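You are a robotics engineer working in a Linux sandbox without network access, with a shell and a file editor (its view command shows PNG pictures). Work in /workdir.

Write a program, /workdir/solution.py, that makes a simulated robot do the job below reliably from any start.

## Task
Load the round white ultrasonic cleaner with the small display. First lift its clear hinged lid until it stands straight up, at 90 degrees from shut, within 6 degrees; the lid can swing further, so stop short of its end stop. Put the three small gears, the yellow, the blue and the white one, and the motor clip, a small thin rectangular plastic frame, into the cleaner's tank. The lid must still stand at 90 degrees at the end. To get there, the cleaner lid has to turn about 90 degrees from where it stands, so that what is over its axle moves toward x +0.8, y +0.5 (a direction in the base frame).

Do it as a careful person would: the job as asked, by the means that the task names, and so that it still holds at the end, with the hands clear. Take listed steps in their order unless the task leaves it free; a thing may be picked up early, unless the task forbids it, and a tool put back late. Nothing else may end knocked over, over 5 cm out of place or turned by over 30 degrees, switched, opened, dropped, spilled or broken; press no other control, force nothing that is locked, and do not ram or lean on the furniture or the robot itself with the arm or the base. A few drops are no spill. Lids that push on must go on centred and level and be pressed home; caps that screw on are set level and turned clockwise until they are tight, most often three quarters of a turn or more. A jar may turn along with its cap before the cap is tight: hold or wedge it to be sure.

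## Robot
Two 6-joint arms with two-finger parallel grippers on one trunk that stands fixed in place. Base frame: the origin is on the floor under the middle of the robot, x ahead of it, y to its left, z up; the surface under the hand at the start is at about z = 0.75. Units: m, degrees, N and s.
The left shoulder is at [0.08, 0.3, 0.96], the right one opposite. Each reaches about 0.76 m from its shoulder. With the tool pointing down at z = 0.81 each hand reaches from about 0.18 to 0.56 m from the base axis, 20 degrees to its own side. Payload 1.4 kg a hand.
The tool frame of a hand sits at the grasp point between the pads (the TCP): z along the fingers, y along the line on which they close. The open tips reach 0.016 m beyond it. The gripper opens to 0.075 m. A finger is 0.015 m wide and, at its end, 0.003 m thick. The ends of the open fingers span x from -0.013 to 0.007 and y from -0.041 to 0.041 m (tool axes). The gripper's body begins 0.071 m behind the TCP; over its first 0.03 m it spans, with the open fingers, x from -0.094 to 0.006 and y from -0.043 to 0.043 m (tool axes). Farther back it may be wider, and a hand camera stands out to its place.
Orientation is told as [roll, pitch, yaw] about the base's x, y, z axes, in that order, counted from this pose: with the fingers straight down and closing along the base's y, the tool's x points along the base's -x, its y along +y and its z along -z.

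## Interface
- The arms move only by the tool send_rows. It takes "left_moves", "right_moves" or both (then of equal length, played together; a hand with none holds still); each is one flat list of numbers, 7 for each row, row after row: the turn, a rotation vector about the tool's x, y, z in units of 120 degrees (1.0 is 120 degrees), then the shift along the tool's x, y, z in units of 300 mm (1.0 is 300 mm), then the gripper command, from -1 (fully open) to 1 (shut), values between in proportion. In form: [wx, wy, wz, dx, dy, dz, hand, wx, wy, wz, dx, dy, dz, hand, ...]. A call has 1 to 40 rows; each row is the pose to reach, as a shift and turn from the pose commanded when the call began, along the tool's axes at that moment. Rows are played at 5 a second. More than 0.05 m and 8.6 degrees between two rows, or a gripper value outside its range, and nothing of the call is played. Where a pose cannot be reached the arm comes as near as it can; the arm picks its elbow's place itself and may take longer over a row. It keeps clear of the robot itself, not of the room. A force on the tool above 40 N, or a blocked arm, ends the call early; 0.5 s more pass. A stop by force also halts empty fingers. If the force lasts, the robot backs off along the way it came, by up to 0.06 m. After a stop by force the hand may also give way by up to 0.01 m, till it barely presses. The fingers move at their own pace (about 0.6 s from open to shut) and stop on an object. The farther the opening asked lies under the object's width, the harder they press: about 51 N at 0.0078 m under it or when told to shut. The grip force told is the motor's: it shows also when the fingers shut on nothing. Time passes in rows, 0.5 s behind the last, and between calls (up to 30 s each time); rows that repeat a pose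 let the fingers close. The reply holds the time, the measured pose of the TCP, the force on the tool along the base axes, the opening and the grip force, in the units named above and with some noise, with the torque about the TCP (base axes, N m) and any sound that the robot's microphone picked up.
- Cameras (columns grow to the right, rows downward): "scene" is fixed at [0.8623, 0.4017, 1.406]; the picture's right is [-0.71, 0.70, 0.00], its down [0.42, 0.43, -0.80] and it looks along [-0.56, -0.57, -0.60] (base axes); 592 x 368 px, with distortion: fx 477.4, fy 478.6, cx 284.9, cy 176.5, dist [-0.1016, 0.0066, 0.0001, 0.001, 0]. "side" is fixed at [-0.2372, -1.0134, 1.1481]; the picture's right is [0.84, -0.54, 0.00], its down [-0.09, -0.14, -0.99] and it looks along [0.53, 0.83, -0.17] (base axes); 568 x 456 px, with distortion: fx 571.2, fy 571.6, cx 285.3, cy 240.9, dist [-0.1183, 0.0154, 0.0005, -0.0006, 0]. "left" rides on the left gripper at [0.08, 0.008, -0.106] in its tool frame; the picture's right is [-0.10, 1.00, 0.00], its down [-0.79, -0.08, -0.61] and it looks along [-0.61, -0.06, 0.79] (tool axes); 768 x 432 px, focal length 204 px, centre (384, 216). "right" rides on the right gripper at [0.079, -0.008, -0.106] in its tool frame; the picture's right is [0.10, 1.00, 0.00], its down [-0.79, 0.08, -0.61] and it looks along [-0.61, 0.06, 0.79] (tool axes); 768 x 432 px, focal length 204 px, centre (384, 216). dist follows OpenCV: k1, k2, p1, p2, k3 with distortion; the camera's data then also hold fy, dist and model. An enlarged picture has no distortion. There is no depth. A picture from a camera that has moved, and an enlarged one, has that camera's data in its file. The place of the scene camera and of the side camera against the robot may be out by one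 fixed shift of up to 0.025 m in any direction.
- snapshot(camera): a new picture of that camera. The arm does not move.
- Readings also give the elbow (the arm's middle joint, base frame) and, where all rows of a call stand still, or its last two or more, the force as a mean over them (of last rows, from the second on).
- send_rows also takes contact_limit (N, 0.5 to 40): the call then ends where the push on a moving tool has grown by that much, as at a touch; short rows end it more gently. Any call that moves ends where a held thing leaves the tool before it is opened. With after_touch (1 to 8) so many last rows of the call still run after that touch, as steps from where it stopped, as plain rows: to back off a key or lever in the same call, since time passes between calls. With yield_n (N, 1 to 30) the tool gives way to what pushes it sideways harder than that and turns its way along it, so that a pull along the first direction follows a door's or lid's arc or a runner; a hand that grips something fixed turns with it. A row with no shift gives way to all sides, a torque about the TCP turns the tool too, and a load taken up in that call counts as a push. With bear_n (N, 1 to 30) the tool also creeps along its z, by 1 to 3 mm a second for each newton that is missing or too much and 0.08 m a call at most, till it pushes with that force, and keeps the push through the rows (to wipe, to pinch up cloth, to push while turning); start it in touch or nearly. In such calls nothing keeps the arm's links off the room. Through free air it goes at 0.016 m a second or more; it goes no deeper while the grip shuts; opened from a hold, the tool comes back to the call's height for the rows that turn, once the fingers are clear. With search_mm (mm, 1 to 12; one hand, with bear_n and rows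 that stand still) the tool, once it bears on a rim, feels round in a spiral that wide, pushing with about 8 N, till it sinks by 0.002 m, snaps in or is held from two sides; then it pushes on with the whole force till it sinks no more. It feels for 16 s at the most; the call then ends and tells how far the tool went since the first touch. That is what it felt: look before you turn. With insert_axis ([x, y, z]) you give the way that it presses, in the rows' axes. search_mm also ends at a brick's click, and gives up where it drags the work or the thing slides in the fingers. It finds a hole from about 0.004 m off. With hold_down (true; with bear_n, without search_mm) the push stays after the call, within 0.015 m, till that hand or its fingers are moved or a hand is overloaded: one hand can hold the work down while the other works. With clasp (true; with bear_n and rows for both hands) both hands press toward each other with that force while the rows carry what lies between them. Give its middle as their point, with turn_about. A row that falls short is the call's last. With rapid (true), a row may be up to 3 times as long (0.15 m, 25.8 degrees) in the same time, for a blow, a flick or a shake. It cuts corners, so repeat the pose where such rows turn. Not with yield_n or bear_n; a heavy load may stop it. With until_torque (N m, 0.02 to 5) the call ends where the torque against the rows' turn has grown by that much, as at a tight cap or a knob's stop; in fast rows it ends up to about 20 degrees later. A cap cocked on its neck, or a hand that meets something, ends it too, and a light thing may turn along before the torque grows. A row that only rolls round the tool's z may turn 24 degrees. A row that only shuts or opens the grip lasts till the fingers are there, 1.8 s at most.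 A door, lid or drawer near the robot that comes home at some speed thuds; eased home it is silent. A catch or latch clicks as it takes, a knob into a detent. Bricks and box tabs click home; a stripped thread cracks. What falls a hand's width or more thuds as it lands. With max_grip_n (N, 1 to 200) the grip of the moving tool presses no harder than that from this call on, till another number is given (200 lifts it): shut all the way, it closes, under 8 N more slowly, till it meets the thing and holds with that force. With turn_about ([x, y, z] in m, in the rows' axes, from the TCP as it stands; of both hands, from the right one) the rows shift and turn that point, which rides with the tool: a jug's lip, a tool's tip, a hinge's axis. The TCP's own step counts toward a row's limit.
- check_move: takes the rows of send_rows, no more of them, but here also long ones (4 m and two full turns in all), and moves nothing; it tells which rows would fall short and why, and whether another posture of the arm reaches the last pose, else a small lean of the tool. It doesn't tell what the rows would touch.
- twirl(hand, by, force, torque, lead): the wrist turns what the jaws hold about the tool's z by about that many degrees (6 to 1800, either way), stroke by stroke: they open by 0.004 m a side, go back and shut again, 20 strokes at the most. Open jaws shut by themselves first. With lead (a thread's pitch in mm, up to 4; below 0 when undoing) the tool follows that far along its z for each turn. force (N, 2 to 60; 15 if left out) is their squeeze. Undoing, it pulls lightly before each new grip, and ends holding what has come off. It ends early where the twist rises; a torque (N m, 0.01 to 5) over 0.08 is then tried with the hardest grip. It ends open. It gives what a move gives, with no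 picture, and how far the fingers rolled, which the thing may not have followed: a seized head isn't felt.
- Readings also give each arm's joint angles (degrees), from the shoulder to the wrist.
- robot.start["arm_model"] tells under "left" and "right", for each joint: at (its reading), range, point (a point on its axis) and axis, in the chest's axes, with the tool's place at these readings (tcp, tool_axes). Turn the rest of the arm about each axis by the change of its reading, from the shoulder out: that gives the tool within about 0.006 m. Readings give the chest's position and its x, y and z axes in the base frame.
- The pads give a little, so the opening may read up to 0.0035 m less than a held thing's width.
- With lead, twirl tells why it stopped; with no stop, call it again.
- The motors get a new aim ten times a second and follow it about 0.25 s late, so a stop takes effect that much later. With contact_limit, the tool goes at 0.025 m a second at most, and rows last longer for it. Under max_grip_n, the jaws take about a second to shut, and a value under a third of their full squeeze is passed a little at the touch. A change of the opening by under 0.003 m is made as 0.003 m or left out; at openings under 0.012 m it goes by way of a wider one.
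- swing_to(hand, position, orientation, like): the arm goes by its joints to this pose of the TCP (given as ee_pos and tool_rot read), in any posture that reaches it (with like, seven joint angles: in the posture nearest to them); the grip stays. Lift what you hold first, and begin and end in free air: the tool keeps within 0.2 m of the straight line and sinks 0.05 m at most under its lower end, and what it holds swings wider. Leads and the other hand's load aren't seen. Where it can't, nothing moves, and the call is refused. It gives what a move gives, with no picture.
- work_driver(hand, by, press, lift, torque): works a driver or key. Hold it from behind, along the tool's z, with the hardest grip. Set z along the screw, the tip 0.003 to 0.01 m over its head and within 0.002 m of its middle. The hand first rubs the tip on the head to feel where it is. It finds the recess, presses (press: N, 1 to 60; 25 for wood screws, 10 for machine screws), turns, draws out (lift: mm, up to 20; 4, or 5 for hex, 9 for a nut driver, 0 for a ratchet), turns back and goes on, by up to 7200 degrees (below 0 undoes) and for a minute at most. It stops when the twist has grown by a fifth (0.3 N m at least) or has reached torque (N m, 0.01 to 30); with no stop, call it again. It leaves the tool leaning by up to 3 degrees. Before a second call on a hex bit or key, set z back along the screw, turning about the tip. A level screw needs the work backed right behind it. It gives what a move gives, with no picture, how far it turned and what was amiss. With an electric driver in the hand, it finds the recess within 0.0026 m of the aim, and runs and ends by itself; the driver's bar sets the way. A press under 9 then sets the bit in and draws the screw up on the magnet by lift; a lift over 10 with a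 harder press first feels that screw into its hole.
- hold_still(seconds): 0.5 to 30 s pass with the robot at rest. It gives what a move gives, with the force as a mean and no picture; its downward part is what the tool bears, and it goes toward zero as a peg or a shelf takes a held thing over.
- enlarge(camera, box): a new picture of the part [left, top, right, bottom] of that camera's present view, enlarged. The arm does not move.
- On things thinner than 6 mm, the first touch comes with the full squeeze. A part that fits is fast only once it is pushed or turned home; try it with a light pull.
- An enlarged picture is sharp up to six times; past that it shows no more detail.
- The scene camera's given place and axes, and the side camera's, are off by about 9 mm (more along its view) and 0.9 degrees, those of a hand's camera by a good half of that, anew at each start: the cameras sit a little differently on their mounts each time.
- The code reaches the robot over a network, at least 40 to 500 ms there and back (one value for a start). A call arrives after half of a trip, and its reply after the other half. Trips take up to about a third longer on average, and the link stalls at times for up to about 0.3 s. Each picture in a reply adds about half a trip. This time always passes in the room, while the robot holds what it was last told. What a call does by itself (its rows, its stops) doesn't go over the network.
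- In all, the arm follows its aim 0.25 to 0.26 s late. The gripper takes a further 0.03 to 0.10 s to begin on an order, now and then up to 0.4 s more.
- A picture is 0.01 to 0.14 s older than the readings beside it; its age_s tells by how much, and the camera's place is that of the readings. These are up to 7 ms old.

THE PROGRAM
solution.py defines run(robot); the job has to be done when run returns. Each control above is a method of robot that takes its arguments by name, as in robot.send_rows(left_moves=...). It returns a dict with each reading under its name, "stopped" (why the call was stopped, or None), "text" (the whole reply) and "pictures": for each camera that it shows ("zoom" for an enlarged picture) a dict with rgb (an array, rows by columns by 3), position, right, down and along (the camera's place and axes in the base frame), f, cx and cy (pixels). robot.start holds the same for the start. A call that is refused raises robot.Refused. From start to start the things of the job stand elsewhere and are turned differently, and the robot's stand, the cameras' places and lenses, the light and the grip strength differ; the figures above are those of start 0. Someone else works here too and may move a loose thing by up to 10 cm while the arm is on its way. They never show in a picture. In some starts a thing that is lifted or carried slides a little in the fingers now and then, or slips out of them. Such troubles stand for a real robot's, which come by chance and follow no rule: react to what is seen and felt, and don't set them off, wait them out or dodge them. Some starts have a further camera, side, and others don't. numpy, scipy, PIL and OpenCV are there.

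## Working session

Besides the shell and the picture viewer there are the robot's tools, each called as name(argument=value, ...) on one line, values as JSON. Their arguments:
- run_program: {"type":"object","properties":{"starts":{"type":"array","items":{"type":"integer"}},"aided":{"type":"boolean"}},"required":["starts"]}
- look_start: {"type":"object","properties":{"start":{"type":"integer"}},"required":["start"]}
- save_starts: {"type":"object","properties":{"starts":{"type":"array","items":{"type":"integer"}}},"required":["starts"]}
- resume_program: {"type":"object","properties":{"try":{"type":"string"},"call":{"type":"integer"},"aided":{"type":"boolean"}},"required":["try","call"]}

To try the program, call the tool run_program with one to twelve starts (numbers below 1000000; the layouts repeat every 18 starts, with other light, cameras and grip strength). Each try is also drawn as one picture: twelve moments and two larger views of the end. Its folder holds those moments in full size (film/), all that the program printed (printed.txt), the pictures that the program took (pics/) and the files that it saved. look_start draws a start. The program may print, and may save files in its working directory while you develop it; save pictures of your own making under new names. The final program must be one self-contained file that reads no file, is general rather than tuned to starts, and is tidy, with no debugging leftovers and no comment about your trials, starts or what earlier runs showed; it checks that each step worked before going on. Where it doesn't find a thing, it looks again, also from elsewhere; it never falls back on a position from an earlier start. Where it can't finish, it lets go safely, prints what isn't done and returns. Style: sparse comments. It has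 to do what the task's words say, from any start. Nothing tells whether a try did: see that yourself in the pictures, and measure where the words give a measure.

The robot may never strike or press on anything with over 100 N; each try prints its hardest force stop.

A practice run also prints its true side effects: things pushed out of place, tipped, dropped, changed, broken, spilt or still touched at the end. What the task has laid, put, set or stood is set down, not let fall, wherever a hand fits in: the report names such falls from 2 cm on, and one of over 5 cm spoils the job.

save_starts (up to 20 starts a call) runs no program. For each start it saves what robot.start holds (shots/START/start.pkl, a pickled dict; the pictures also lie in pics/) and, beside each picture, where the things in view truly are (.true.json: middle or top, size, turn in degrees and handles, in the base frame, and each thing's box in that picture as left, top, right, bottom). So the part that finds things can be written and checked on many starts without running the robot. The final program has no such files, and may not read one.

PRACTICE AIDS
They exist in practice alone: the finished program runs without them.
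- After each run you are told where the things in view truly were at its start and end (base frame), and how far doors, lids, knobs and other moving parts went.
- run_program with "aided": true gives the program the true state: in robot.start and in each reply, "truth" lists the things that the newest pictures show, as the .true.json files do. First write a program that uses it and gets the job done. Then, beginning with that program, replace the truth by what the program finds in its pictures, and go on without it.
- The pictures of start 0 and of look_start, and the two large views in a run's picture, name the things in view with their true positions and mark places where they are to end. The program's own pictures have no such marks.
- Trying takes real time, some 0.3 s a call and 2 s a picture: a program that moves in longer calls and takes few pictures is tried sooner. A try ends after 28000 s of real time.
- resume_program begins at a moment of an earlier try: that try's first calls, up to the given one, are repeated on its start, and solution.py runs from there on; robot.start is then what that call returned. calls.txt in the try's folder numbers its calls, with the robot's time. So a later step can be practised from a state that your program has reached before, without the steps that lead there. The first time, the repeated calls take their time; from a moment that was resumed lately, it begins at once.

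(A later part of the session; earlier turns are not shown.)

```bash
cd /workdir; cat > summ.py <<'E'
import json,glob,sys,pickle,numpy as np
for s in (map(int,sys.argv[1:]) if len(sys.argv)>1 else range(18)):
    th={}
    for f in sorted(glob.glob(f'shots/{s}/pics/*.true.json')):
        for t in json.load(open(f))['things']:
            th[(t['name'],tuple(t['centre']))]=t
    d=pickle.load(open(f'shots/{s}/start.pkl','rb'))
    print('== ',s, d['left_ee_pos'],d['right_ee_pos'],d['chest position'], list(d['pictures']), 'scene',d['pictures']['scene']['position'])
    for (n,c),t in sorted(th.items()):
        if 'running chassis ' in n: continue
        print('   ',n,c,{k:v for k,v in t.items() if k in('size','yaw','handles','axis','pivot','tilt','foot_top_z','now') })
E
python3 summ.py; python3 -c "
import pickle
d=pickle.load(open('shots/0/start.pkl','rb'))
for k,v in d.items():
    if k!='pictures': print(k,v)
print({k:(v if k!='rgb' else v.shape) for k,v in d['pictures']['scene'].items()})
"
```

```text
==  0 [0.3967, 0.3006, 0.8854] [0.3971, -0.303, 0.8844] [0.0001, -0.0, 0.96] ['scene', 'right', 'left', 'side'] scene [0.8623 0.4017 1.406 ]
    cleaner lid (0.499, 0.027, 0.845) {'handles': [[0.44, -0.011, 0.84]], 'axis': [-0.54, 0.84, 0.0], 'pivot': [0.557, 0.064, 0.847], 'now': -0.0}
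    cleaner start button (0.444, -0.037, 0.784) {'handles': [[0.444, -0.037, 0.785]], 'axis': [0.05, 0.03, -1.0], 'now': -0.0}
    motor clip (0.301, -0.156, 0.753) {'size': [0.032, 0.041, 0.006], 'yaw': -137.0, 'tilt': 0, 'foot_top_z': [0.75, 0.756]}
    pit stand (0.562, -0.357, 0.765) {'size': [0.07, 0.07, 0.03], 'yaw': 25.0, 'tilt': 0, 'foot_top_z': [0.75, 0.78]}
    running chassis (0.562, -0.357, 0.791) {'size': [0.07, 0.139, 0.021], 'yaw': 25.0, 'tilt': 0, 'foot_top_z': [0.78, 0.801]}
    sponge (0.407, -0.315, 0.762) {}
    spur gear (0.462, -0.197, 0.753) {'size': [0.018, 0.018, 0.007], 'yaw': -39.0, 'tilt': 0, 'foot_top_z': [0.75, 0.757]}
    spur gear (0.513, -0.211, 0.753) {'size': [0.015, 0.015, 0.007], 'yaw': 167.0, 'tilt': 0, 'foot_top_z': [0.75, 0.757]}
    spur gear (0.603, -0.221, 0.753) {'size': [0.016, 0.016, 0.007], 'yaw': 25.0, 'tilt': 0, 'foot_top_z': [0.75, 0.757]}
    ultrasonic cleaner (0.486, 0.019, 0.796) {'size': [0.132, 0.167, 0.088], 'yaw': -57.0, 'tilt': 3, 'foot_top_z': [0.747, 0.845]}
    ultrasonic cleaner cord (0.566, 0.089, 0.777) {}
==  1 [0.3973, 0.297, 0.8854] [0.3941, -0.2996, 0.8846] [-0.0001, 0.0001, 0.9602] ['scene', 'right', 'left', 'side'] scene [0.8818 0.1147 1.5255]
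    car power switch (0.502, -0.314, 0.8) {'handles': [[0.502, -0.314, 0.8]], 'axis': [0.91, 0.42, 0.0], 'now': 0.0}
    cleaner lid (0.448, 0.08, 0.842) {'handles': [[0.409, 0.023, 0.841]], 'axis': [-0.82, 0.57, 0.0], 'pivot': [0.488, 0.137, 0.841], 'now': -0.0}
    motor clip (0.447, -0.242, 0.753) {'size': [0.032, 0.041, 0.006], 'yaw': 117.0, 'tilt': 0, 'foot_top_z': [0.75, 0.756]}
    pit stand (0.527, -0.322, 0.765) {'size': [0.07, 0.07, 0.03], 'yaw': 25.0, 'tilt': 0, 'foot_top_z': [0.75, 0.78]}
    running chassis (0.527, -0.321, 0.791) {'size': [0.07, 0.139, 0.021], 'yaw': 25.0, 'tilt': 0, 'foot_top_z': [0.78, 0.801]}
    sponge (0.371, -0.279, 0.762) {}
    spur gear (0.409, -0.153, 0.753) {'size': [0.015, 0.015, 0.007], 'yaw': -167.0, 'tilt': 0, 'foot_top_z': [0.75, 0.757]}
    spur gear (0.532, -0.216, 0.753) {'size': [0.016, 0.016, 0.007], 'yaw': -43.0, 'tilt': 0, 'foot_top_z': [0.75, 0.757]}
    spur gear (0.602, -0.134, 0.753) {'size': [0.018, 0.018, 0.007], 'yaw': -150.0, 'tilt': 0, 'foot_top_z': [0.75, 0.757]}
    ultrasonic cleaner (0.439, 0.066, 0.794) {'size': [0.132, 0.167, 0.088], 'yaw': -35.0, 'tilt': 0, 'foot_top_z': [0.75, 0.838]}
==  2 [0.3991, 0.3016, 0.8855] [0.3973, -0.3009, 0.8848] [0.0, 0.0001, 0.9599] ['scene', 'right', 'left', 'side'] scene [ 0.04   -0.0111  1.4579]
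    cleaner lid (0.482, 0.053, 0.842) {'handles': [[0.412, 0.057, 0.841]], 'axis': [0.06, 1.0, 0.0], 'pivot': [0.551, 0.049, 0.841], 'now': -0.0}
    motor clip (0.292, -0.169, 0.753) {'size': [0.032, 0.041, 0.006], 'yaw': 18.0, 'tilt': 0, 'foot_top_z': [0.75, 0.756]}
    pit stand (0.527, -0.322, 0.765) {'size': [0.07, 0.07, 0.03], 'yaw': 25.0, 'tilt': 0, 'foot_top_z': [0.75, 0.78]}
    running chassis (0.527, -0.321, 0.791) {'size': [0.07, 0.139, 0.021], 'yaw': 25.0, 'tilt': 0, 'foot_top_z': [0.78, 0.801]}
    sponge (0.371, -0.279, 0.762) {}
    spur gear (0.45, -0.127, 0.753) {'size': [0.016, 0.016, 0.007], 'yaw': -55.0, 'tilt': 0, 'foot_top_z': [0.75, 0.757]}
    spur gear (0.549, -0.083, 0.753) {'size': [0.018, 0.018, 0.007], 'yaw': 107.0, 'tilt': 0, 'foot_top_z': [0.75, 0.757]}
    spur gear (0.551, -0.254, 0.753) {'size': [0.015, 0.015, 0.007], 'yaw': -43.0, 'tilt': 0, 'foot_top_z': [0.75, 0.757]}
    ultrasonic cleaner (0.465, 0.054, 0.794) {'size': [0.132, 0.167, 0.088], 'yaw': -93.0, 'tilt': 0, 'foot_top_z': [0.75, 0.838]}
    ultrasonic cleaner cord (0.557, 0.097, 0.775) {}
    ultrasonic cleaner plug (0.583, 0.159, 0.793) {'size': [0.036, 0.04, 0.043], 'yaw': -45.0, 'tilt': 0, 'foot_top_z': [0.772, 0.815]}
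==  3 [0.3976, 0.3019, 0.8855] [0.3976, -0.3007, 0.8845] [-0.0, 0.0002, 0.9601] ['scene', 'right', 'left', 'side'] scene [ 0.9894 -0.1271  1.5277]
    car power switch (0.467, -0.35, 0.8) {'handles': [[0.467, -0.35, 0.8]], 'axis': [0.91, 0.42, 0.0], 'now': 0.0}
    cleaner lid (0.434, 0.023, 0.842) {'handles': [[0.375, -0.015, 0.841]], 'axis': [-0.54, 0.84, 0.0], 'pivot': [0.492, 0.06, 0.841], 'now': -0.0}
    motor clip (0.24, -0.205, 0.753) {'size': [0.032, 0.041, 0.006], 'yaw': -30.0, 'tilt': 0, 'foot_top_z': [0.75, 0.756]}
    pit stand (0.491, -0.357, 0.765) {'size': [0.07, 0.07, 0.03], 'yaw': 25.0, 'tilt': 0, 'foot_top_z': [0.75, 0.78]}
    running chassis (0.491, -0.357, 0.791) {'size': [0.07, 0.139, 0.021], 'yaw': 25.0, 'tilt': 0, 'foot_top_z': [0.78, 0.801]}
    sponge (0.336, -0.315, 0.762) {}
    spur gear (0.387, -0.168, 0.753) {'size': [0.015, 0.015, 0.007], 'yaw': 176.0, 'tilt': 0, 'foot_top_z': [0.75, 0.757]}
    spur gear (0.518, -0.144, 0.753) {'size': [0.018, 0.018, 0.007], 'yaw': 162.0, 'tilt': 0, 'foot_top_z': [0.75, 0.757]}
    spur gear (0.588, -0.27, 0.753) {'size': [0.016, 0.016, 0.007], 'yaw': -27.0, 'tilt': 0, 'foot_top_z': [0.75, 0.757]}
    ultrasonic cleaner (0.419, 0.013, 0.794) {'size': [0.132, 0.167, 0.088], 'yaw': -57.0, 'tilt': 0, 'foot_top_z': [0.75, 0.838]}
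    ultrasonic cleaner plug (0.548, 0.124, 0.793) {'size': [0.036, 0.04, 0.043], 'yaw': -45.0, 'tilt': 0, 'foot_top_z': [0.772, 0.815]}
==  4 [0.3977, 0.3017, 0.8855] [0.3972, -0.2998, 0.8846] [0.0, -0.0003, 0.9601] ['scene', 'right', 'left', 'side'] scene [0.1277 0.3389 1.5609]
    cleaner lid (0.492, 0.071, 0.842) {'handles': [[0.45, 0.015, 0.841]], 'axis': [-0.81, 0.59, 0.0], 'pivot': [0.532, 0.127, 0.841], 'now': -0.0}
    motor clip (0.378, -0.057, 0.753) {'size': [0.032, 0.041, 0.006], 'yaw': 107.0, 'tilt': 0, 'foot_top_z': [0.75, 0.756]}
    pit stand (0.562, -0.286, 0.765) {'size': [0.07, 0.07, 0.03], 'yaw': 25.0, 'tilt': 0, 'foot_top_z': [0.75, 0.78]}
    running chassis (0.562, -0.286, 0.791) {'size': [0.07, 0.139, 0.021], 'yaw': 25.0, 'tilt': 0, 'foot_top_z': [0.78, 0.801]}
    sponge (0.407, -0.244, 0.762) {}
    spur gear (0.485, -0.127, 0.753) {'size': [0.018, 0.018, 0.007], 'yaw': 156.0, 'tilt': 0, 'foot_top_z': [0.75, 0.757]}
    spur gear (0.529, -0.199, 0.753) {'size': [0.015, 0.015, 0.007], 'yaw': -131.0, 'tilt': 0, 'foot_top_z': [0.75, 0.757]}
    spur gear (0.642, -0.182, 0.753) {'size': [0.016, 0.016, 0.007], 'yaw': -117.0, 'tilt': 0, 'foot_top_z': [0.75, 0.757]}
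    ultrasonic cleaner (0.481, 0.057, 0.794) {'size': [0.132, 0.167, 0.088], 'yaw': -36.0, 'tilt': 0, 'foot_top_z': [0.75, 0.838]}
    ultrasonic cleaner cord (0.564, 0.158, 0.775) {}
    ultrasonic cleaner plug (0.619, 0.194, 0.793) {'size': [0.036, 0.04, 0.043], 'yaw': -45.0, 'tilt': 0, 'foot_top_z': [0.772, 0.815]}
==  5 [0.3938, 0.2984, 0.8909] [0.3978, -0.2999, 0.8841] [-0.0001, -0.0, 0.9599] ['scene', 'right', 'left', 'side'] scene [1.0033 0.1075 1.3905]
    car power switch (0.502, -0.314, 0.8) {'handles': [[0.502, -0.314, 0.8]], 'axis': [0.91, 0.42, 0.0], 'now': 0.0}
    cleaner lid (0.493, 0.081, 0.842) {'handles': [[0.523, 0.018, 0.841]], 'axis': [-0.91, -0.42, 0.0], 'pivot': [0.464, 0.144, 0.841], 'now': -0.0}
    motor clip (0.349, -0.147, 0.753) {'size': [0.032, 0.041, 0.006], 'yaw': -179.0, 'tilt': 0, 'foot_top_z': [0.75, 0.756]}
    pit stand (0.527, -0.322, 0.765) {'size': [0.07, 0.07, 0.03], 'yaw': 25.0, 'tilt': 0, 'foot_top_z': [0.75, 0.78]}
    running chassis (0.527, -0.321, 0.791) {'size': [0.07, 0.139, 0.021], 'yaw': 25.0, 'tilt': 0, 'foot_top_z': [0.78, 0.801]}
    sponge (0.371, -0.279, 0.762) {}
    spur gear (0.482, -0.253, 0.753) {'size': [0.015, 0.015, 0.007], 'yaw': -67.0, 'tilt': 0, 'foot_top_z': [0.75, 0.757]}
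    spur gear (0.543, -0.13, 0.753) {'size': [0.018, 0.018, 0.007], 'yaw': -110.0, 'tilt': 0, 'foot_top_z': [0.75, 0.757]}
    spur gear (0.546, -0.197, 0.753) {'size': [0.016, 0.016, 0.007], 'yaw': 158.0, 'tilt': 0, 'foot_top_z': [0.75, 0.757]}
    ultrasonic cleaner (0.501, 0.066, 0.794) {'size': [0.132, 0.167, 0.088], 'yaw': 25.0, 'tilt': 0, 'foot_top_z': [0.75, 0.838]}
==  6 [0.3977, 0.2994, 0.8846] [0.3971, -0.2997, 0.8844] [-0.0, 0.0001, 0.9599] ['scene', 'right', 'left', 'side'] scene [ 0.0283 -0.0022  1.4481]
    car power switch (0.502, -0.314, 0.8) {'handles': [[0.502, -0.314, 0.8]], 'axis': [0.91, 0.42, 0.0], 'now': 0.0}
    cleaner lid (0.474, 0.031, 0.842) {'handles': [[0.405, 0.04, 0.841]], 'axis': [0.12, 0.99, 0.0], 'pivot': [0.543, 0.023, 0.841], 'now': -0.0}
    motor clip (0.361, -0.141, 0.753) {'size': [0.032, 0.041, 0.006], 'yaw': 12.0, 'tilt': 0, 'foot_top_z': [0.75, 0.756]}
    pit stand (0.527, -0.322, 0.765) {'size': [0.07, 0.07, 0.03], 'yaw': 25.0, 'tilt': 0, 'foot_top_z': [0.75, 0.78]}
    running chassis (0.527, -0.321, 0.791) {'size': [0.07, 0.139, 0.021], 'yaw': 25.0, 'tilt': 0, 'foot_top_z': [0.78, 0.801]}
    sponge (0.371, -0.279, 0.762) {}
    spur gear (0.487, -0.196, 0.753) {'size': [0.016, 0.016, 0.007], 'yaw': 14.0, 'tilt': 0, 'foot_top_z': [0.75, 0.757]}
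    spur gear (0.542, -0.12, 0.753) {'size': [0.018, 0.018, 0.007], 'yaw': 37.0, 'tilt': 0, 'foot_top_z': [0.75, 0.757]}
    spur gear (0.563, -0.257, 0.753) {'size': [0.015, 0.015, 0.007], 'yaw': 64.0, 'tilt': 0, 'foot_top_z': [0.75, 0.757]}
    ultrasonic cleaner (0.457, 0.033, 0.794) {'size': [0.132, 0.167, 0.088], 'yaw': -97.0, 'tilt': 0, 'foot_top_z': [0.75, 0.838]}
==  7 [0.397, 0.3001, 0.8859] [0.3983, -0.2999, 0.8844] [-0.0001, 0.0001, 0.96] ['scene', 'right', 'left', 'side'] scene [0.2775 0.4531 1.5693]
    car power switch (0.538, -0.279, 0.8) {'handles': [[0.538, -0.279, 0.8]], 'axis': [0.91, 0.42, 0.0], 'now': 0.0}
    cleaner lid (0.488, 0.081, 0.842) {'handles': [[0.435, 0.034, 0.841]], 'axis': [-0.66, 0.75, 0.0], 'pivot': [0.54, 0.126, 0.841], 'now': -0.0}
    motor clip (0.3, -0.2, 0.753) {'size': [0.032, 0.041, 0.006], 'yaw': 129.0, 'tilt': 0, 'foot_top_z': [0.75, 0.756]}
    pit stand (0.562, -0.286, 0.765) {'size': [0.07, 0.07, 0.03], 'yaw': 25.0, 'tilt': 0, 'foot_top_z': [0.75, 0.78]}
    running chassis (0.562, -0.286, 0.791) {'size': [0.07, 0.139, 0.021], 'yaw': 25.0, 'tilt': 0, 'foot_top_z': [0.78, 0.801]}
    sponge (0.407, -0.244, 0.762) {}
    spur gear (0.511, -0.167, 0.753) {'size': [0.018, 0.018, 0.007], 'yaw': -25.0, 'tilt': 0, 'foot_top_z': [0.75, 0.757]}
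    spur gear (0.577, -0.098, 0.753) {'size': [0.015, 0.015, 0.007], 'yaw': 75.0, 'tilt': 0, 'foot_top_z': [0.75, 0.757]}
    spur gear (0.68, -0.189, 0.753) {'size': [0.016, 0.016, 0.007], 'yaw': -82.0, 'tilt': 0, 'foot_top_z': [0.75, 0.757]}
    ultrasonic cleaner (0.475, 0.069, 0.794) {'size': [0.132, 0.167, 0.088], 'yaw': -49.0, 'tilt': 0, 'foot_top_z': [0.75, 0.838]}
    ultrasonic cleaner plug (0.619, 0.194, 0.793) {'size': [0.036, 0.04, 0.043], 'yaw': -45.0, 'tilt': 0, 'foot_top_z': [0.772, 0.815]}
==  8 [0.3965, 0.2994, 0.8858] [0.3939, -0.3002, 0.884] [0.0001, -0.0001, 0.9599] ['scene', 'right', 'left', 'side'] scene [0.6937 0.4869 1.4623]
    car power switch (0.467, -0.35, 0.8) {'handles': [[0.467, -0.35, 0.8]], 'axis': [0.91, 0.42, 0.0], 'now': 0.0}
    cleaner lid (0.451, 0.02, 0.842) {'handles': [[0.417, -0.041, 0.841]], 'axis': [-0.87, 0.49, 0.0], 'pivot': [0.485, 0.08, 0.841], 'now': -0.0}
    motor clip (0.389, -0.231, 0.753) {'size': [0.032, 0.041, 0.006], 'yaw': -91.0, 'tilt': 0, 'foot_top_z': [0.75, 0.756]}
    pit stand (0.491, -0.357, 0.765) {'size': [0.07, 0.07, 0.03], 'yaw': 25.0, 'tilt': 0, 'foot_top_z': [0.75, 0.78]}
    running chassis (0.491, -0.357, 0.791) {'size': [0.07, 0.139, 0.021], 'yaw': 25.0, 'tilt': 0, 'foot_top_z': [0.78, 0.801]}
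    sponge (0.336, -0.315, 0.762) {}
    spur gear (0.424, -0.185, 0.753) {'size': [0.018, 0.018, 0.007], 'yaw': 42.0, 'tilt': 0, 'foot_top_z': [0.75, 0.757]}
    spur gear (0.471, -0.24, 0.753) {'size': [0.015, 0.015, 0.007], 'yaw': -34.0, 'tilt': 0, 'foot_top_z': [0.75, 0.757]}
    spur gear (0.566, -0.301, 0.753) {'size': [0.016, 0.016, 0.007], 'yaw': 165.0, 'tilt': 0, 'foot_top_z': [0.75, 0.757]}
    ultrasonic cleaner (0.443, 0.004, 0.794) {'size': [0.132, 0.167, 0.088], 'yaw': -30.0, 'tilt': 0, 'foot_top_z': [0.75, 0.838]}
    ultrasonic cleaner plug (0.548, 0.124, 0.793) {'size': [0.036, 0.04, 0.043], 'yaw': -45.0, 'tilt': 0, 'foot_top_z': [0.772, 0.815]}
==  9 [0.3985, 0.3004, 0.8855] [0.3977, -0.3003, 0.8845] [-0.0001, -0.0001, 0.9599] ['scene', 'right', 'left', 'side'] scene [ 0.9209 -0.0304  1.5313]
    car power switch (0.502, -0.314, 0.8) {'handles': [[0.502, -0.314, 0.8]], 'axis': [0.91, 0.42, 0.0], 'now': 0.0}
    cleaner lid (0.455, -0.009, 0.842) {'handles': [[0.413, -0.065, 0.841]], 'axis': [-0.8, 0.6, 0.0], 'pivot': [0.496, 0.046, 0.841], 'now': -0.0}
    motor clip (0.368, -0.161, 0.753) {'size': [0.032, 0.041, 0.006], 'yaw': -15.0, 'tilt': 0, 'foot_top_z': [0.75, 0.756]}
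    pit stand (0.527, -0.322, 0.765) {'size': [0.07, 0.07, 0.03], 'yaw': 25.0, 'tilt': 0, 'foot_top_z': [0.75, 0.78]}
    running chassis (0.527, -0.321, 0.791) {'size': [0.07, 0.139, 0.021], 'yaw': 25.0, 'tilt': 0, 'foot_top_z': [0.78, 0.801]}
    sponge (0.371, -0.279, 0.762) {}
    spur gear (0.34, -0.206, 0.753) {'size': [0.015, 0.015, 0.007], 'yaw': -24.0, 'tilt': 0, 'foot_top_z': [0.75, 0.757]}
    spur gear (0.556, -0.202, 0.753) {'size': [0.016, 0.016, 0.007], 'yaw': 109.0, 'tilt': 0, 'foot_top_z': [0.75, 0.757]}
    spur gear (0.574, -0.144, 0.753) {'size': [0.018, 0.018, 0.007], 'yaw': 173.0, 'tilt': 0, 'foot_top_z': [0.75, 0.757]}
    ultrasonic cleaner (0.444, -0.023, 0.794) {'size': [0.132, 0.167, 0.088], 'yaw': -37.0, 'tilt': 0, 'foot_top_z': [0.75, 0.838]}
==  10 [0.3963, 0.3003, 0.8856] [0.3978, -0.301, 0.8845] [0.0001, -0.0, 0.9602] ['scene', 'right', 'left', 'side'] scene [0.371  0.4399 1.5901]
    cleaner lid (0.45, 0.035, 0.842) {'handles': [[0.381, 0.025, 0.841]], 'axis': [-0.14, 0.99, 0.0], 'pivot': [0.518, 0.045, 0.841], 'now': -0.0}
    motor clip (0.296, -0.136, 0.753) {'size': [0.032, 0.041, 0.006], 'yaw': -165.0, 'tilt': 0, 'foot_top_z': [0.75, 0.756]}
    pit stand (0.527, -0.322, 0.765) {'size': [0.07, 0.07, 0.03], 'yaw': 25.0, 'tilt': 0, 'foot_top_z': [0.75, 0.78]}
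    running chassis (0.527, -0.321, 0.791) {'size': [0.07, 0.139, 0.021], 'yaw': 25.0, 'tilt': 0, 'foot_top_z': [0.78, 0.801]}
    sponge (0.371, -0.279, 0.762) {}
    spur gear (0.394, -0.223, 0.753) {'size': [0.015, 0.015, 0.007], 'yaw': -170.0, 'tilt': 0, 'foot_top_z': [0.75, 0.757]}
    spur gear (0.421, -0.163, 0.753) {'size': [0.018, 0.018, 0.007], 'yaw': -146.0, 'tilt': 0, 'foot_top_z': [0.75, 0.757]}
    spur gear (0.701, -0.179, 0.753) {'size': [0.016, 0.016, 0.007], 'yaw': -88.0, 'tilt': 0, 'foot_top_z': [0.75, 0.757]}
    ultrasonic cleaner (0.433, 0.033, 0.794) {'size': [0.132, 0.167, 0.088], 'yaw': -82.0, 'tilt': 0, 'foot_top_z': [0.75, 0.838]}
    ultrasonic cleaner plug (0.583, 0.159, 0.793) {'size': [0.036, 0.04, 0.043], 'yaw': -45.0, 'tilt': 0, 'foot_top_z': [0.772, 0.815]}
==  11 [0.3978, 0.3006, 0.8855] [0.394, -0.2993, 0.8845] [-0.0, -0.0, 0.9598] ['scene', 'right', 'left', 'side'] scene [ 1.0594 -0.1361  1.8586]
    cleaner lid (0.478, 0.112, 0.842) {'handles': [[0.439, 0.053, 0.841]], 'axis': [-0.83, 0.55, 0.0], 'pivot': [0.516, 0.169, 0.841], 'now': -0.0}
    motor clip (0.324, -0.126, 0.753) {'size': [0.032, 0.041, 0.006], 'yaw': -26.0, 'tilt': 0, 'foot_top_z': [0.75, 0.756]}
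    pit stand (0.562, -0.286, 0.765) {'size': [0.07, 0.07, 0.03], 'yaw': 25.0, 'tilt': 0, 'foot_top_z': [0.75, 0.78]}
    running chassis (0.562, -0.286, 0.791) {'size': [0.07, 0.139, 0.021], 'yaw': 25.0, 'tilt': 0, 'foot_top_z': [0.78, 0.801]}
    sponge (0.407, -0.244, 0.762) {}
    spur gear (0.479, -0.158, 0.753) {'size': [0.015, 0.015, 0.007], 'yaw': -1.0, 'tilt': 0, 'foot_top_z': [0.75, 0.757]}
    spur gear (0.532, -0.21, 0.753) {'size': [0.016, 0.016, 0.007], 'yaw': -111.0, 'tilt': 0, 'foot_top_z': [0.75, 0.757]}
    spur gear (0.571, -0.075, 0.753) {'size': [0.018, 0.018, 0.007], 'yaw': 18.0, 'tilt': 0, 'foot_top_z': [0.75, 0.757]}
    ultrasonic cleaner (0.469, 0.097, 0.794) {'size': [0.132, 0.167, 0.088], 'yaw': -34.0, 'tilt': 0, 'foot_top_z': [0.75, 0.838]}
    ultrasonic cleaner cord (0.557, 0.175, 0.777) {}
    ultrasonic cleaner plug (0.619, 0.194, 0.793) {'size': [0.036, 0.04, 0.043], 'yaw': -45.0, 'tilt': 0, 'foot_top_z': [0.772, 0.815]}
==  12 [0.3986, 0.2969, 0.8842] [0.394, -0.303, 0.8843] [0.0, 0.0, 0.96] ['scene', 'right', 'left', 'side'] scene [1.0627 0.062  1.4877]
    car power switch (0.538, -0.35, 0.8) {'handles': [[0.538, -0.35, 0.8]], 'axis': [0.91, 0.42, 0.0], 'now': 0.0}
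    cleaner lid (0.49, 0.003, 0.842) {'handles': [[0.463, -0.062, 0.841]], 'axis': [-0.92, 0.38, 0.0], 'pivot': [0.516, 0.066, 0.841], 'now': -0.0}
    cleaner start button (0.48, -0.084, 0.786) {'handles': [[0.48, -0.084, 0.787]], 'axis': [0.0, 0.0, -1.0], 'now': -0.0}
    motor clip (0.437, -0.202, 0.753) {'size': [0.032, 0.041, 0.006], 'yaw': 82.0, 'tilt': 0, 'foot_top_z': [0.75, 0.756]}
    pit stand (0.562, -0.357, 0.765) {'size': [0.07, 0.07, 0.03], 'yaw': 25.0, 'tilt': 0, 'foot_top_z': [0.75, 0.78]}
    running chassis (0.562, -0.357, 0.791) {'size': [0.07, 0.139, 0.021], 'yaw': 25.0, 'tilt': 0, 'foot_top_z': [0.78, 0.801]}
    sponge (0.407, -0.315, 0.762) {}
    spur gear (0.532, -0.144, 0.753) {'size': [0.015, 0.015, 0.007], 'yaw': 23.0, 'tilt': 0, 'foot_top_z': [0.75, 0.757]}
    spur gear (0.629, -0.261, 0.753) {'size': [0.018, 0.018, 0.007], 'yaw': 53.0, 'tilt': 0, 'foot_top_z': [0.75, 0.757]}
    spur gear (0.746, -0.22, 0.753) {'size': [0.016, 0.016, 0.007], 'yaw': 1.0, 'tilt': 0, 'foot_top_z': [0.75, 0.757]}
    ultrasonic cleaner (0.483, -0.014, 0.794) {'size': [0.132, 0.167, 0.088], 'yaw': -23.0, 'tilt': 0, 'foot_top_z': [0.75, 0.838]}
==  13 [0.397, 0.3024, 0.885] [0.3976, -0.3007, 0.8847] [-0.0, 0.0001, 0.96] ['scene', 'right', 'left', 'side'] scene [ 0.9788 -0.0691  1.5091]
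    car power switch (0.502, -0.314, 0.8) {'handles': [[0.502, -0.314, 0.8]], 'axis': [0.91, 0.42, 0.0], 'now': 0.0}
    cleaner lid (0.459, 0.068, 0.842) {'handles': [[0.418, 0.012, 0.841]], 'axis': [-0.81, 0.59, 0.0], 'pivot': [0.5, 0.124, 0.841], 'now': -0.0}
    motor clip (0.311, -0.232, 0.753) {'size': [0.032, 0.041, 0.006], 'yaw': 152.0, 'tilt': 0, 'foot_top_z': [0.75, 0.756]}
    pit stand (0.527, -0.322, 0.765) {'size': [0.07, 0.07, 0.03], 'yaw': 25.0, 'tilt': 0, 'foot_top_z': [0.75, 0.78]}
    running chassis (0.527, -0.321, 0.791) {'size': [0.07, 0.139, 0.021], 'yaw': 25.0, 'tilt': 0, 'foot_top_z': [0.78, 0.801]}
    sponge (0.371, -0.279, 0.762) {}
    spur gear (0.359, -0.124, 0.753) {'size': [0.015, 0.015, 0.007], 'yaw': 22.0, 'tilt': 0, 'foot_top_z': [0.75, 0.757]}
    spur gear (0.544, -0.107, 0.753) {'size': [0.018, 0.018, 0.007], 'yaw': -70.0, 'tilt': 0, 'foot_top_z': [0.75, 0.757]}
    spur gear (0.593, -0.211, 0.753) {'size': [0.016, 0.016, 0.007], 'yaw': -114.0, 'tilt': 0, 'foot_top_z': [0.75, 0.757]}
    ultrasonic cleaner (0.449, 0.054, 0.794) {'size': [0.132, 0.167, 0.088], 'yaw': -36.0, 'tilt': 0, 'foot_top_z': [0.75, 0.838]}
==  14 [0.399, 0.3023, 0.8855] [0.3987, -0.3, 0.8848] [-0.0001, 0.0, 0.9603] ['scene', 'right', 'left', 'side'] scene [1.0432 0.1853 1.3604]
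    cleaner lid (0.512, -0.133, 0.842) {'handles': [[0.582, -0.136, 0.841]], 'axis': [-0.05, -1.0, 0.0], 'pivot': [0.443, -0.129, 0.841], 'now': -0.0}
    motor clip (0.662, -0.028, 0.753) {'size': [0.032, 0.041, 0.006], 'yaw': 10.0, 'tilt': 0, 'foot_top_z': [0.75, 0.756]}
    size eight star bit (0.418, 0.377, 0.767) {'size': [0.005, 0.004, 0.028], 'yaw': -157.0, 'tilt': 90, 'foot_top_z': [0.765, 0.769]}
    size fifteen star bit (0.437, 0.385, 0.767) {'size': [0.005, 0.004, 0.028], 'yaw': -157.0, 'tilt': 90, 'foot_top_z': [0.765, 0.769]}
    size one-point-seven hex bit (0.42, 0.345, 0.767) {'size': [0.005, 0.004, 0.028], 'yaw': -157.0, 'tilt': 90, 'foot_top_z': [0.765, 0.769]}
    size six star bit (0.408, 0.373, 0.767) {'size': [0.005, 0.004, 0.028], 'yaw': -157.0, 'tilt': 90, 'foot_top_z': [0.765, 0.769]}
    size ten star bit (0.427, 0.381, 0.767) {'size': [0.005, 0.004, 0.028], 'yaw': -157.0, 'tilt': 90, 'foot_top_z': [0.765, 0.769]}
    size two flat bit (0.396, 0.401, 0.767) {'size': [0.005, 0.004, 0.028], 'yaw': -157.0, 'tilt': 90, 'foot_top_z': [0.765, 0.769]}
    size two hex bit (0.43, 0.349, 0.767) {'size': [0.005, 0.004, 0.028], 'yaw': -157.0, 'tilt': 90, 'foot_top_z': [0.765, 0.769]}
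    size two-point-eight hex bit (0.449, 0.357, 0.767) {'size': [0.005, 0.004, 0.028], 'yaw': -157.0, 'tilt': 90, 'foot_top_z': [0.765, 0.769]}
    size two-point-four flat bit (0.406, 0.405, 0.767) {'size': [0.005, 0.004, 0.028], 'yaw': -157.0, 'tilt': 90, 'foot_top_z': [0.765, 0.769]}
    size two-point-four hex bit (0.439, 0.353, 0.767) {'size': [0.005, 0.004, 0.028], 'yaw': -157.0, 'tilt': 90, 'foot_top_z': [0.765, 0.769]}
    spur gear (0.462, -0.04, 0.753) {'size': [0.018, 0.018, 0.007], 'yaw': 124.0, 'tilt': 0, 'foot_top_z': [0.75, 0.757]}
    spur gear (0.523, 0.002, 0.753) {'size': [0.016, 0.016, 0.007], 'yaw': -49.0, 'tilt': 0, 'foot_top_z': [0.75, 0.757]}
    spur gear (0.594, 0.1, 0.753) {'size': [0.015, 0.015, 0.007], 'yaw': -141.0, 'tilt': 0, 'foot_top_z': [0.75, 0.757]}
    ultrasonic cleaner (0.53, -0.133, 0.794) {'size': [0.132, 0.167, 0.088], 'yaw': 87.0, 'tilt': 0, 'foot_top_z': [0.75, 0.838]}
==  15 [0.3974, 0.2997, 0.8852] [0.3968, -0.3028, 0.8845] [0.0, 0.0, 0.96] ['scene', 'right', 'left', 'side'] scene [ 0.0734 -0.6763  1.3572]
    car power switch (0.432, -0.314, 0.8) {'handles': [[0.432, -0.314, 0.8]], 'axis': [0.91, 0.42, 0.0], 'now': 0.0}
    cleaner lid (0.417, 0.045, 0.842) {'handles': [[0.372, -0.008, 0.841]], 'axis': [-0.76, 0.65, 0.0], 'pivot': [0.462, 0.098, 0.841], 'now': -0.0}
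    motor clip (0.244, -0.19, 0.753) {'size': [0.032, 0.041, 0.006], 'yaw': -93.0, 'tilt': 0, 'foot_top_z': [0.75, 0.756]}
    pit stand (0.456, -0.322, 0.765) {'size': [0.07, 0.07, 0.03], 'yaw': 25.0, 'tilt': 0, 'foot_top_z': [0.75, 0.78]}
    running chassis (0.456, -0.321, 0.791) {'size': [0.07, 0.139, 0.021], 'yaw': 25.0, 'tilt': 0, 'foot_top_z': [0.78, 0.801]}
    sponge (0.301, -0.279, 0.762) {}
    spur gear (0.388, -0.275, 0.753) {'size': [0.015, 0.015, 0.007], 'yaw': 22.0, 'tilt': 0, 'foot_top_z': [0.75, 0.757]}
    spur gear (0.404, -0.214, 0.753) {'size': [0.018, 0.018, 0.007], 'yaw': -168.0, 'tilt': 0, 'foot_top_z': [0.75, 0.757]}
    spur gear (0.535, -0.154, 0.753) {'size': [0.016, 0.016, 0.007], 'yaw': -167.0, 'tilt': 0, 'foot_top_z': [0.75, 0.757]}
    ultrasonic cleaner (0.406, 0.032, 0.794) {'size': [0.132, 0.167, 0.088], 'yaw': -41.0, 'tilt': 0, 'foot_top_z': [0.75, 0.838]}
==  16 [0.3977, 0.3, 0.8854] [0.3985, -0.3007, 0.8844] [-0.0001, 0.0001, 0.9599] ['scene', 'right', 'left', 'side'] scene [0.3785 0.5126 1.5189]
    cleaner lid (0.476, 0.029, 0.842) {'handles': [[0.444, -0.033, 0.841]], 'axis': [-0.89, 0.46, 0.0], 'pivot': [0.508, 0.09, 0.841], 'now': -0.0}
    cleaner start button (0.459, -0.057, 0.786) {'handles': [[0.459, -0.057, 0.787]], 'axis': [0.0, 0.0, -1.0], 'now': -0.0}
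    motor clip (0.349, -0.237, 0.753) {'size': [0.032, 0.041, 0.006], 'yaw': 14.0, 'tilt': 0, 'foot_top_z': [0.75, 0.756]}
    pit stand (0.562, -0.357, 0.765) {'size': [0.07, 0.07, 0.03], 'yaw': 25.0, 'tilt': 0, 'foot_top_z': [0.75, 0.78]}
    running chassis (0.562, -0.357, 0.791) {'size': [0.07, 0.139, 0.021], 'yaw': 25.0, 'tilt': 0, 'foot_top_z': [0.78, 0.801]}
    sponge (0.407, -0.315, 0.762) {}
    spur gear (0.529, -0.102, 0.753) {'size': [0.015, 0.015, 0.007], 'yaw': -51.0, 'tilt': 0, 'foot_top_z': [0.75, 0.757]}
    spur gear (0.544, -0.214, 0.753) {'size': [0.018, 0.018, 0.007], 'yaw': -16.0, 'tilt': 0, 'foot_top_z': [0.75, 0.757]}
    spur gear (0.711, -0.193, 0.753) {'size': [0.016, 0.016, 0.007], 'yaw': -71.0, 'tilt': 0, 'foot_top_z': [0.75, 0.757]}
    ultrasonic cleaner (0.468, 0.013, 0.794) {'size': [0.132, 0.167, 0.088], 'yaw': -27.0, 'tilt': 0, 'foot_top_z': [0.75, 0.838]}
    ultrasonic cleaner cord (0.551, 0.103, 0.779) {}
==  17 [0.398, 0.2982, 0.8854] [0.3976, -0.301, 0.8847] [0.0, -0.0, 0.9602] ['scene', 'right', 'left', 'side'] scene [0.4749 0.4929 1.5285]
    car power switch (0.538, -0.35, 0.8) {'handles': [[0.538, -0.35, 0.8]], 'axis': [0.91, 0.42, 0.0], 'now': 0.0}
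    cleaner lid (0.456, -0.019, 0.842) {'handles': [[0.409, -0.071, 0.841]], 'axis': [-0.74, 0.67, 0.0], 'pivot': [0.503, 0.032, 0.841], 'now': -0.0}
    cleaner start button (0.417, -0.097, 0.786) {'handles': [[0.417, -0.097, 0.787]], 'axis': [0.0, 0.0, -1.0], 'now': -0.0}
    motor clip (0.392, -0.207, 0.753) {'size': [0.032, 0.041, 0.006], 'yaw': 45.0, 'tilt': 0, 'foot_top_z': [0.75, 0.756]}
    pit stand (0.562, -0.357, 0.765) {'size': [0.07, 0.07, 0.03], 'yaw': 25.0, 'tilt': 0, 'foot_top_z': [0.75, 0.78]}
    running chassis (0.562, -0.357, 0.791) {'size': [0.07, 0.139, 0.021], 'yaw': 25.0, 'tilt': 0, 'foot_top_z': [0.78, 0.801]}
    sponge (0.407, -0.315, 0.762) {}
    spur gear (0.525, -0.179, 0.753) {'size': [0.016, 0.016, 0.007], 'yaw': -80.0, 'tilt': 0, 'foot_top_z': [0.75, 0.757]}
    spur gear (0.57, -0.099, 0.753) {'size': [0.015, 0.015, 0.007], 'yaw': -86.0, 'tilt': 0, 'foot_top_z': [0.75, 0.757]}
    spur gear (0.652, -0.246, 0.753) {'size': [0.018, 0.018, 0.007], 'yaw': -48.0, 'tilt': 0, 'foot_top_z': [0.75, 0.757]}
    ultrasonic cleaner (0.444, -0.032, 0.794) {'size': [0.132, 0.167, 0.088], 'yaw': -42.0, 'tilt': 0, 'foot_top_z': [0.75, 0.838]}
stopped None
text clock: 0.0
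left_ee_pos: [0.3967, 0.3006, 0.8854]
left_tool_rot: [0.4, 0.0, -0.4]
left_ft_force: [-0.4, -0.3, -0.3]
left_wrist_torque: [0.0, -0.01, -0.01]
left_grip_width: 0.0749
left_grip_force: 0.1
left_joint angles: [0.1, 26.7, 0.0, 93.3, 60.1, 90.4, -0.3]
left_elbow: [0.1981, 0.3001, 1.196]
right_ee_pos: [0.3971, -0.303, 0.8844]
right_tool_rot: [-0.4, 0.0, -0.1]
right_ft_force: [-1.0, -1.3, 0.0]
right_wrist_torque: [0.01, 0.03, -0.02]
right_grip_width: 0.0749
right_grip_force: 0.2
right_joint angles: [-0.3, 26.8, 0.0, 93.3, 59.9, 90.4, -0.2]
right_elbow: [0.199, -0.3013, 1.1959]
chest position: [0.0001, -0.0, 0.96]
chest axes: [[1.0, 0.0, 0.0], [0.0, 1.0, 0.0], [0.0, 0.0, 1.0]]
clock 0.0
left_ee_pos [0.3967, 0.3006, 0.8854]
left_tool_rot [0.4, 0.0, -0.4]
left_ft_force [-0.4, -0.3, -0.3]
left_wrist_torque [0.0, -0.01, -0.01]
left_grip_width 0.0749
left_grip_force 0.1
left_joint angles [0.1, 26.7, 0.0, 93.3, 60.1, 90.4, -0.3]
left_elbow [0.1981, 0.3001, 1.196]
right_ee_pos [0.3971, -0.303, 0.8844]
right_tool_rot [-0.4, 0.0, -0.1]
right_ft_force [-1.0, -1.3, 0.0]
right_wrist_torque [0.01, 0.03, -0.02]
right_grip_width 0.0749
right_grip_force 0.2
right_joint angles [-0.3, 26.8, 0.0, 93.3, 59.9, 90.4, -0.2]
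right_elbow [0.199, -0.3013, 1.1959]
chest position [0.0001, -0.0, 0.96]
chest axes [[1.0, 0.0, 0.0], [0.0, 1.0, 0.0], [0.0, 0.0, 1.0]]
arm_model {'left': {'at': [0.14, 26.65, 0.0, 93.29, 60.06, 90.42, -0.27], 'range': [[-148.0, 173.0], [-88.0, 118.0], [0.0, 0.0], [2.0, 175.0], [-88.0, 88.0], [2.0, 178.0], [-118.0, 118.0]], 'point': [[0.06, 0.3, -0.0409], [0.08, 0.2999, 0.0], [0.08, 0.2999, 0.0], [0.1984, 0.2996, 0.236], [0.4407, 0.2991, 0.1656], [0.4802, 0.299, 0.0916], [0.4407, 0.2994, 0.0564]], 'axis': [[0.0, 0.0, -1.0], [0.0024, 1.0, 0.0], [0.0, 0.0, 0.0], [0.0024, 1.0, 0.0], [0.0024, 1.0, 0.0], [1.0, -0.0024, 0.0], [0.0, -0.0074, 1.0]], 'slides': [False, False, False, False, False, False, False], 'tcp': [0.3967, 0.3006, -0.0746], 'tool_axes': [[-1.0, 0.0071, 0.0001], [0.0071, 0.9999, 0.0074], [0.0, 0.0074, -1.0]]}, 'right': {'at': [-0.26, 26.81, 0.0, 93.3, 59.9, 90.45, -0.2], 'range': [[-148.0, 173.0], [-88.0, 118.0], [0.0, 0.0], [2.0, 175.0], [-88.0, 88.0], [2.0, 178.0], [-118.0, 118.0]], 'point': [[0.06, -0.3, -0.0409], [0.08, -0.3001, 0.0], [0.08, -0.3001, 0.0], [0.1991, -0.3006, 0.2356], [0.4411, -0.3017, 0.1646], [0.4806, -0.3019, 0.0906], [0.4411, -0.302, 0.0553]], 'axis': [[0.0, 0.0, 1.0], [0.0045, 1.0, 0.0], [0.0, 0.0, 0.0], [0.0045, 1.0, 0.0], [0.0045, 1.0, 0.0], [-1.0, 0.0045, 0.0002], [-0.0003, -0.0078, -1.0]], 'slides': [False, False, False, False, False, False, False], 'tcp': [0.397, -0.303, -0.0757], 'tool_axes': [[-1.0, 0.001, 0.0002], [0.001, 1.0, -0.0078], [-0.0003, -0.0078, -1.0]]}}
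{'position': array([0.8623, 0.4017, 1.406 ]), 'right': array([-0.7123,  0.7019,  0.    ]), 'down': array([ 0.4232,  0.4295, -0.7977]), 'along': array([-0.5599, -0.5682, -0.603 ]), 'f': 477.4, 'cx': 284.9, 'cy': 176.5, 'fy': 478.6, 'dist': array([-1.016e-01,  6.600e-03,  1.000e-04,  1.000e-03,  0.000e+00]), 'model': 'radial', 'age_s': 0.121, 'rgb': (368, 592, 3)}
```

```bash
cd /workdir; mkdir -p v; python3 -c "
from PIL import Image
for k in range(3):
  W=Image.new('RGB',(592*2,368*3))
  for i in range(6):
    W.paste(Image.open(f'shots/{k*6+i}/pics/000_scene.png'),(592*(i%2),368*(i//2)))
  W.save(f'v/scene{k}.png')
"
```

```text
(no output)
```

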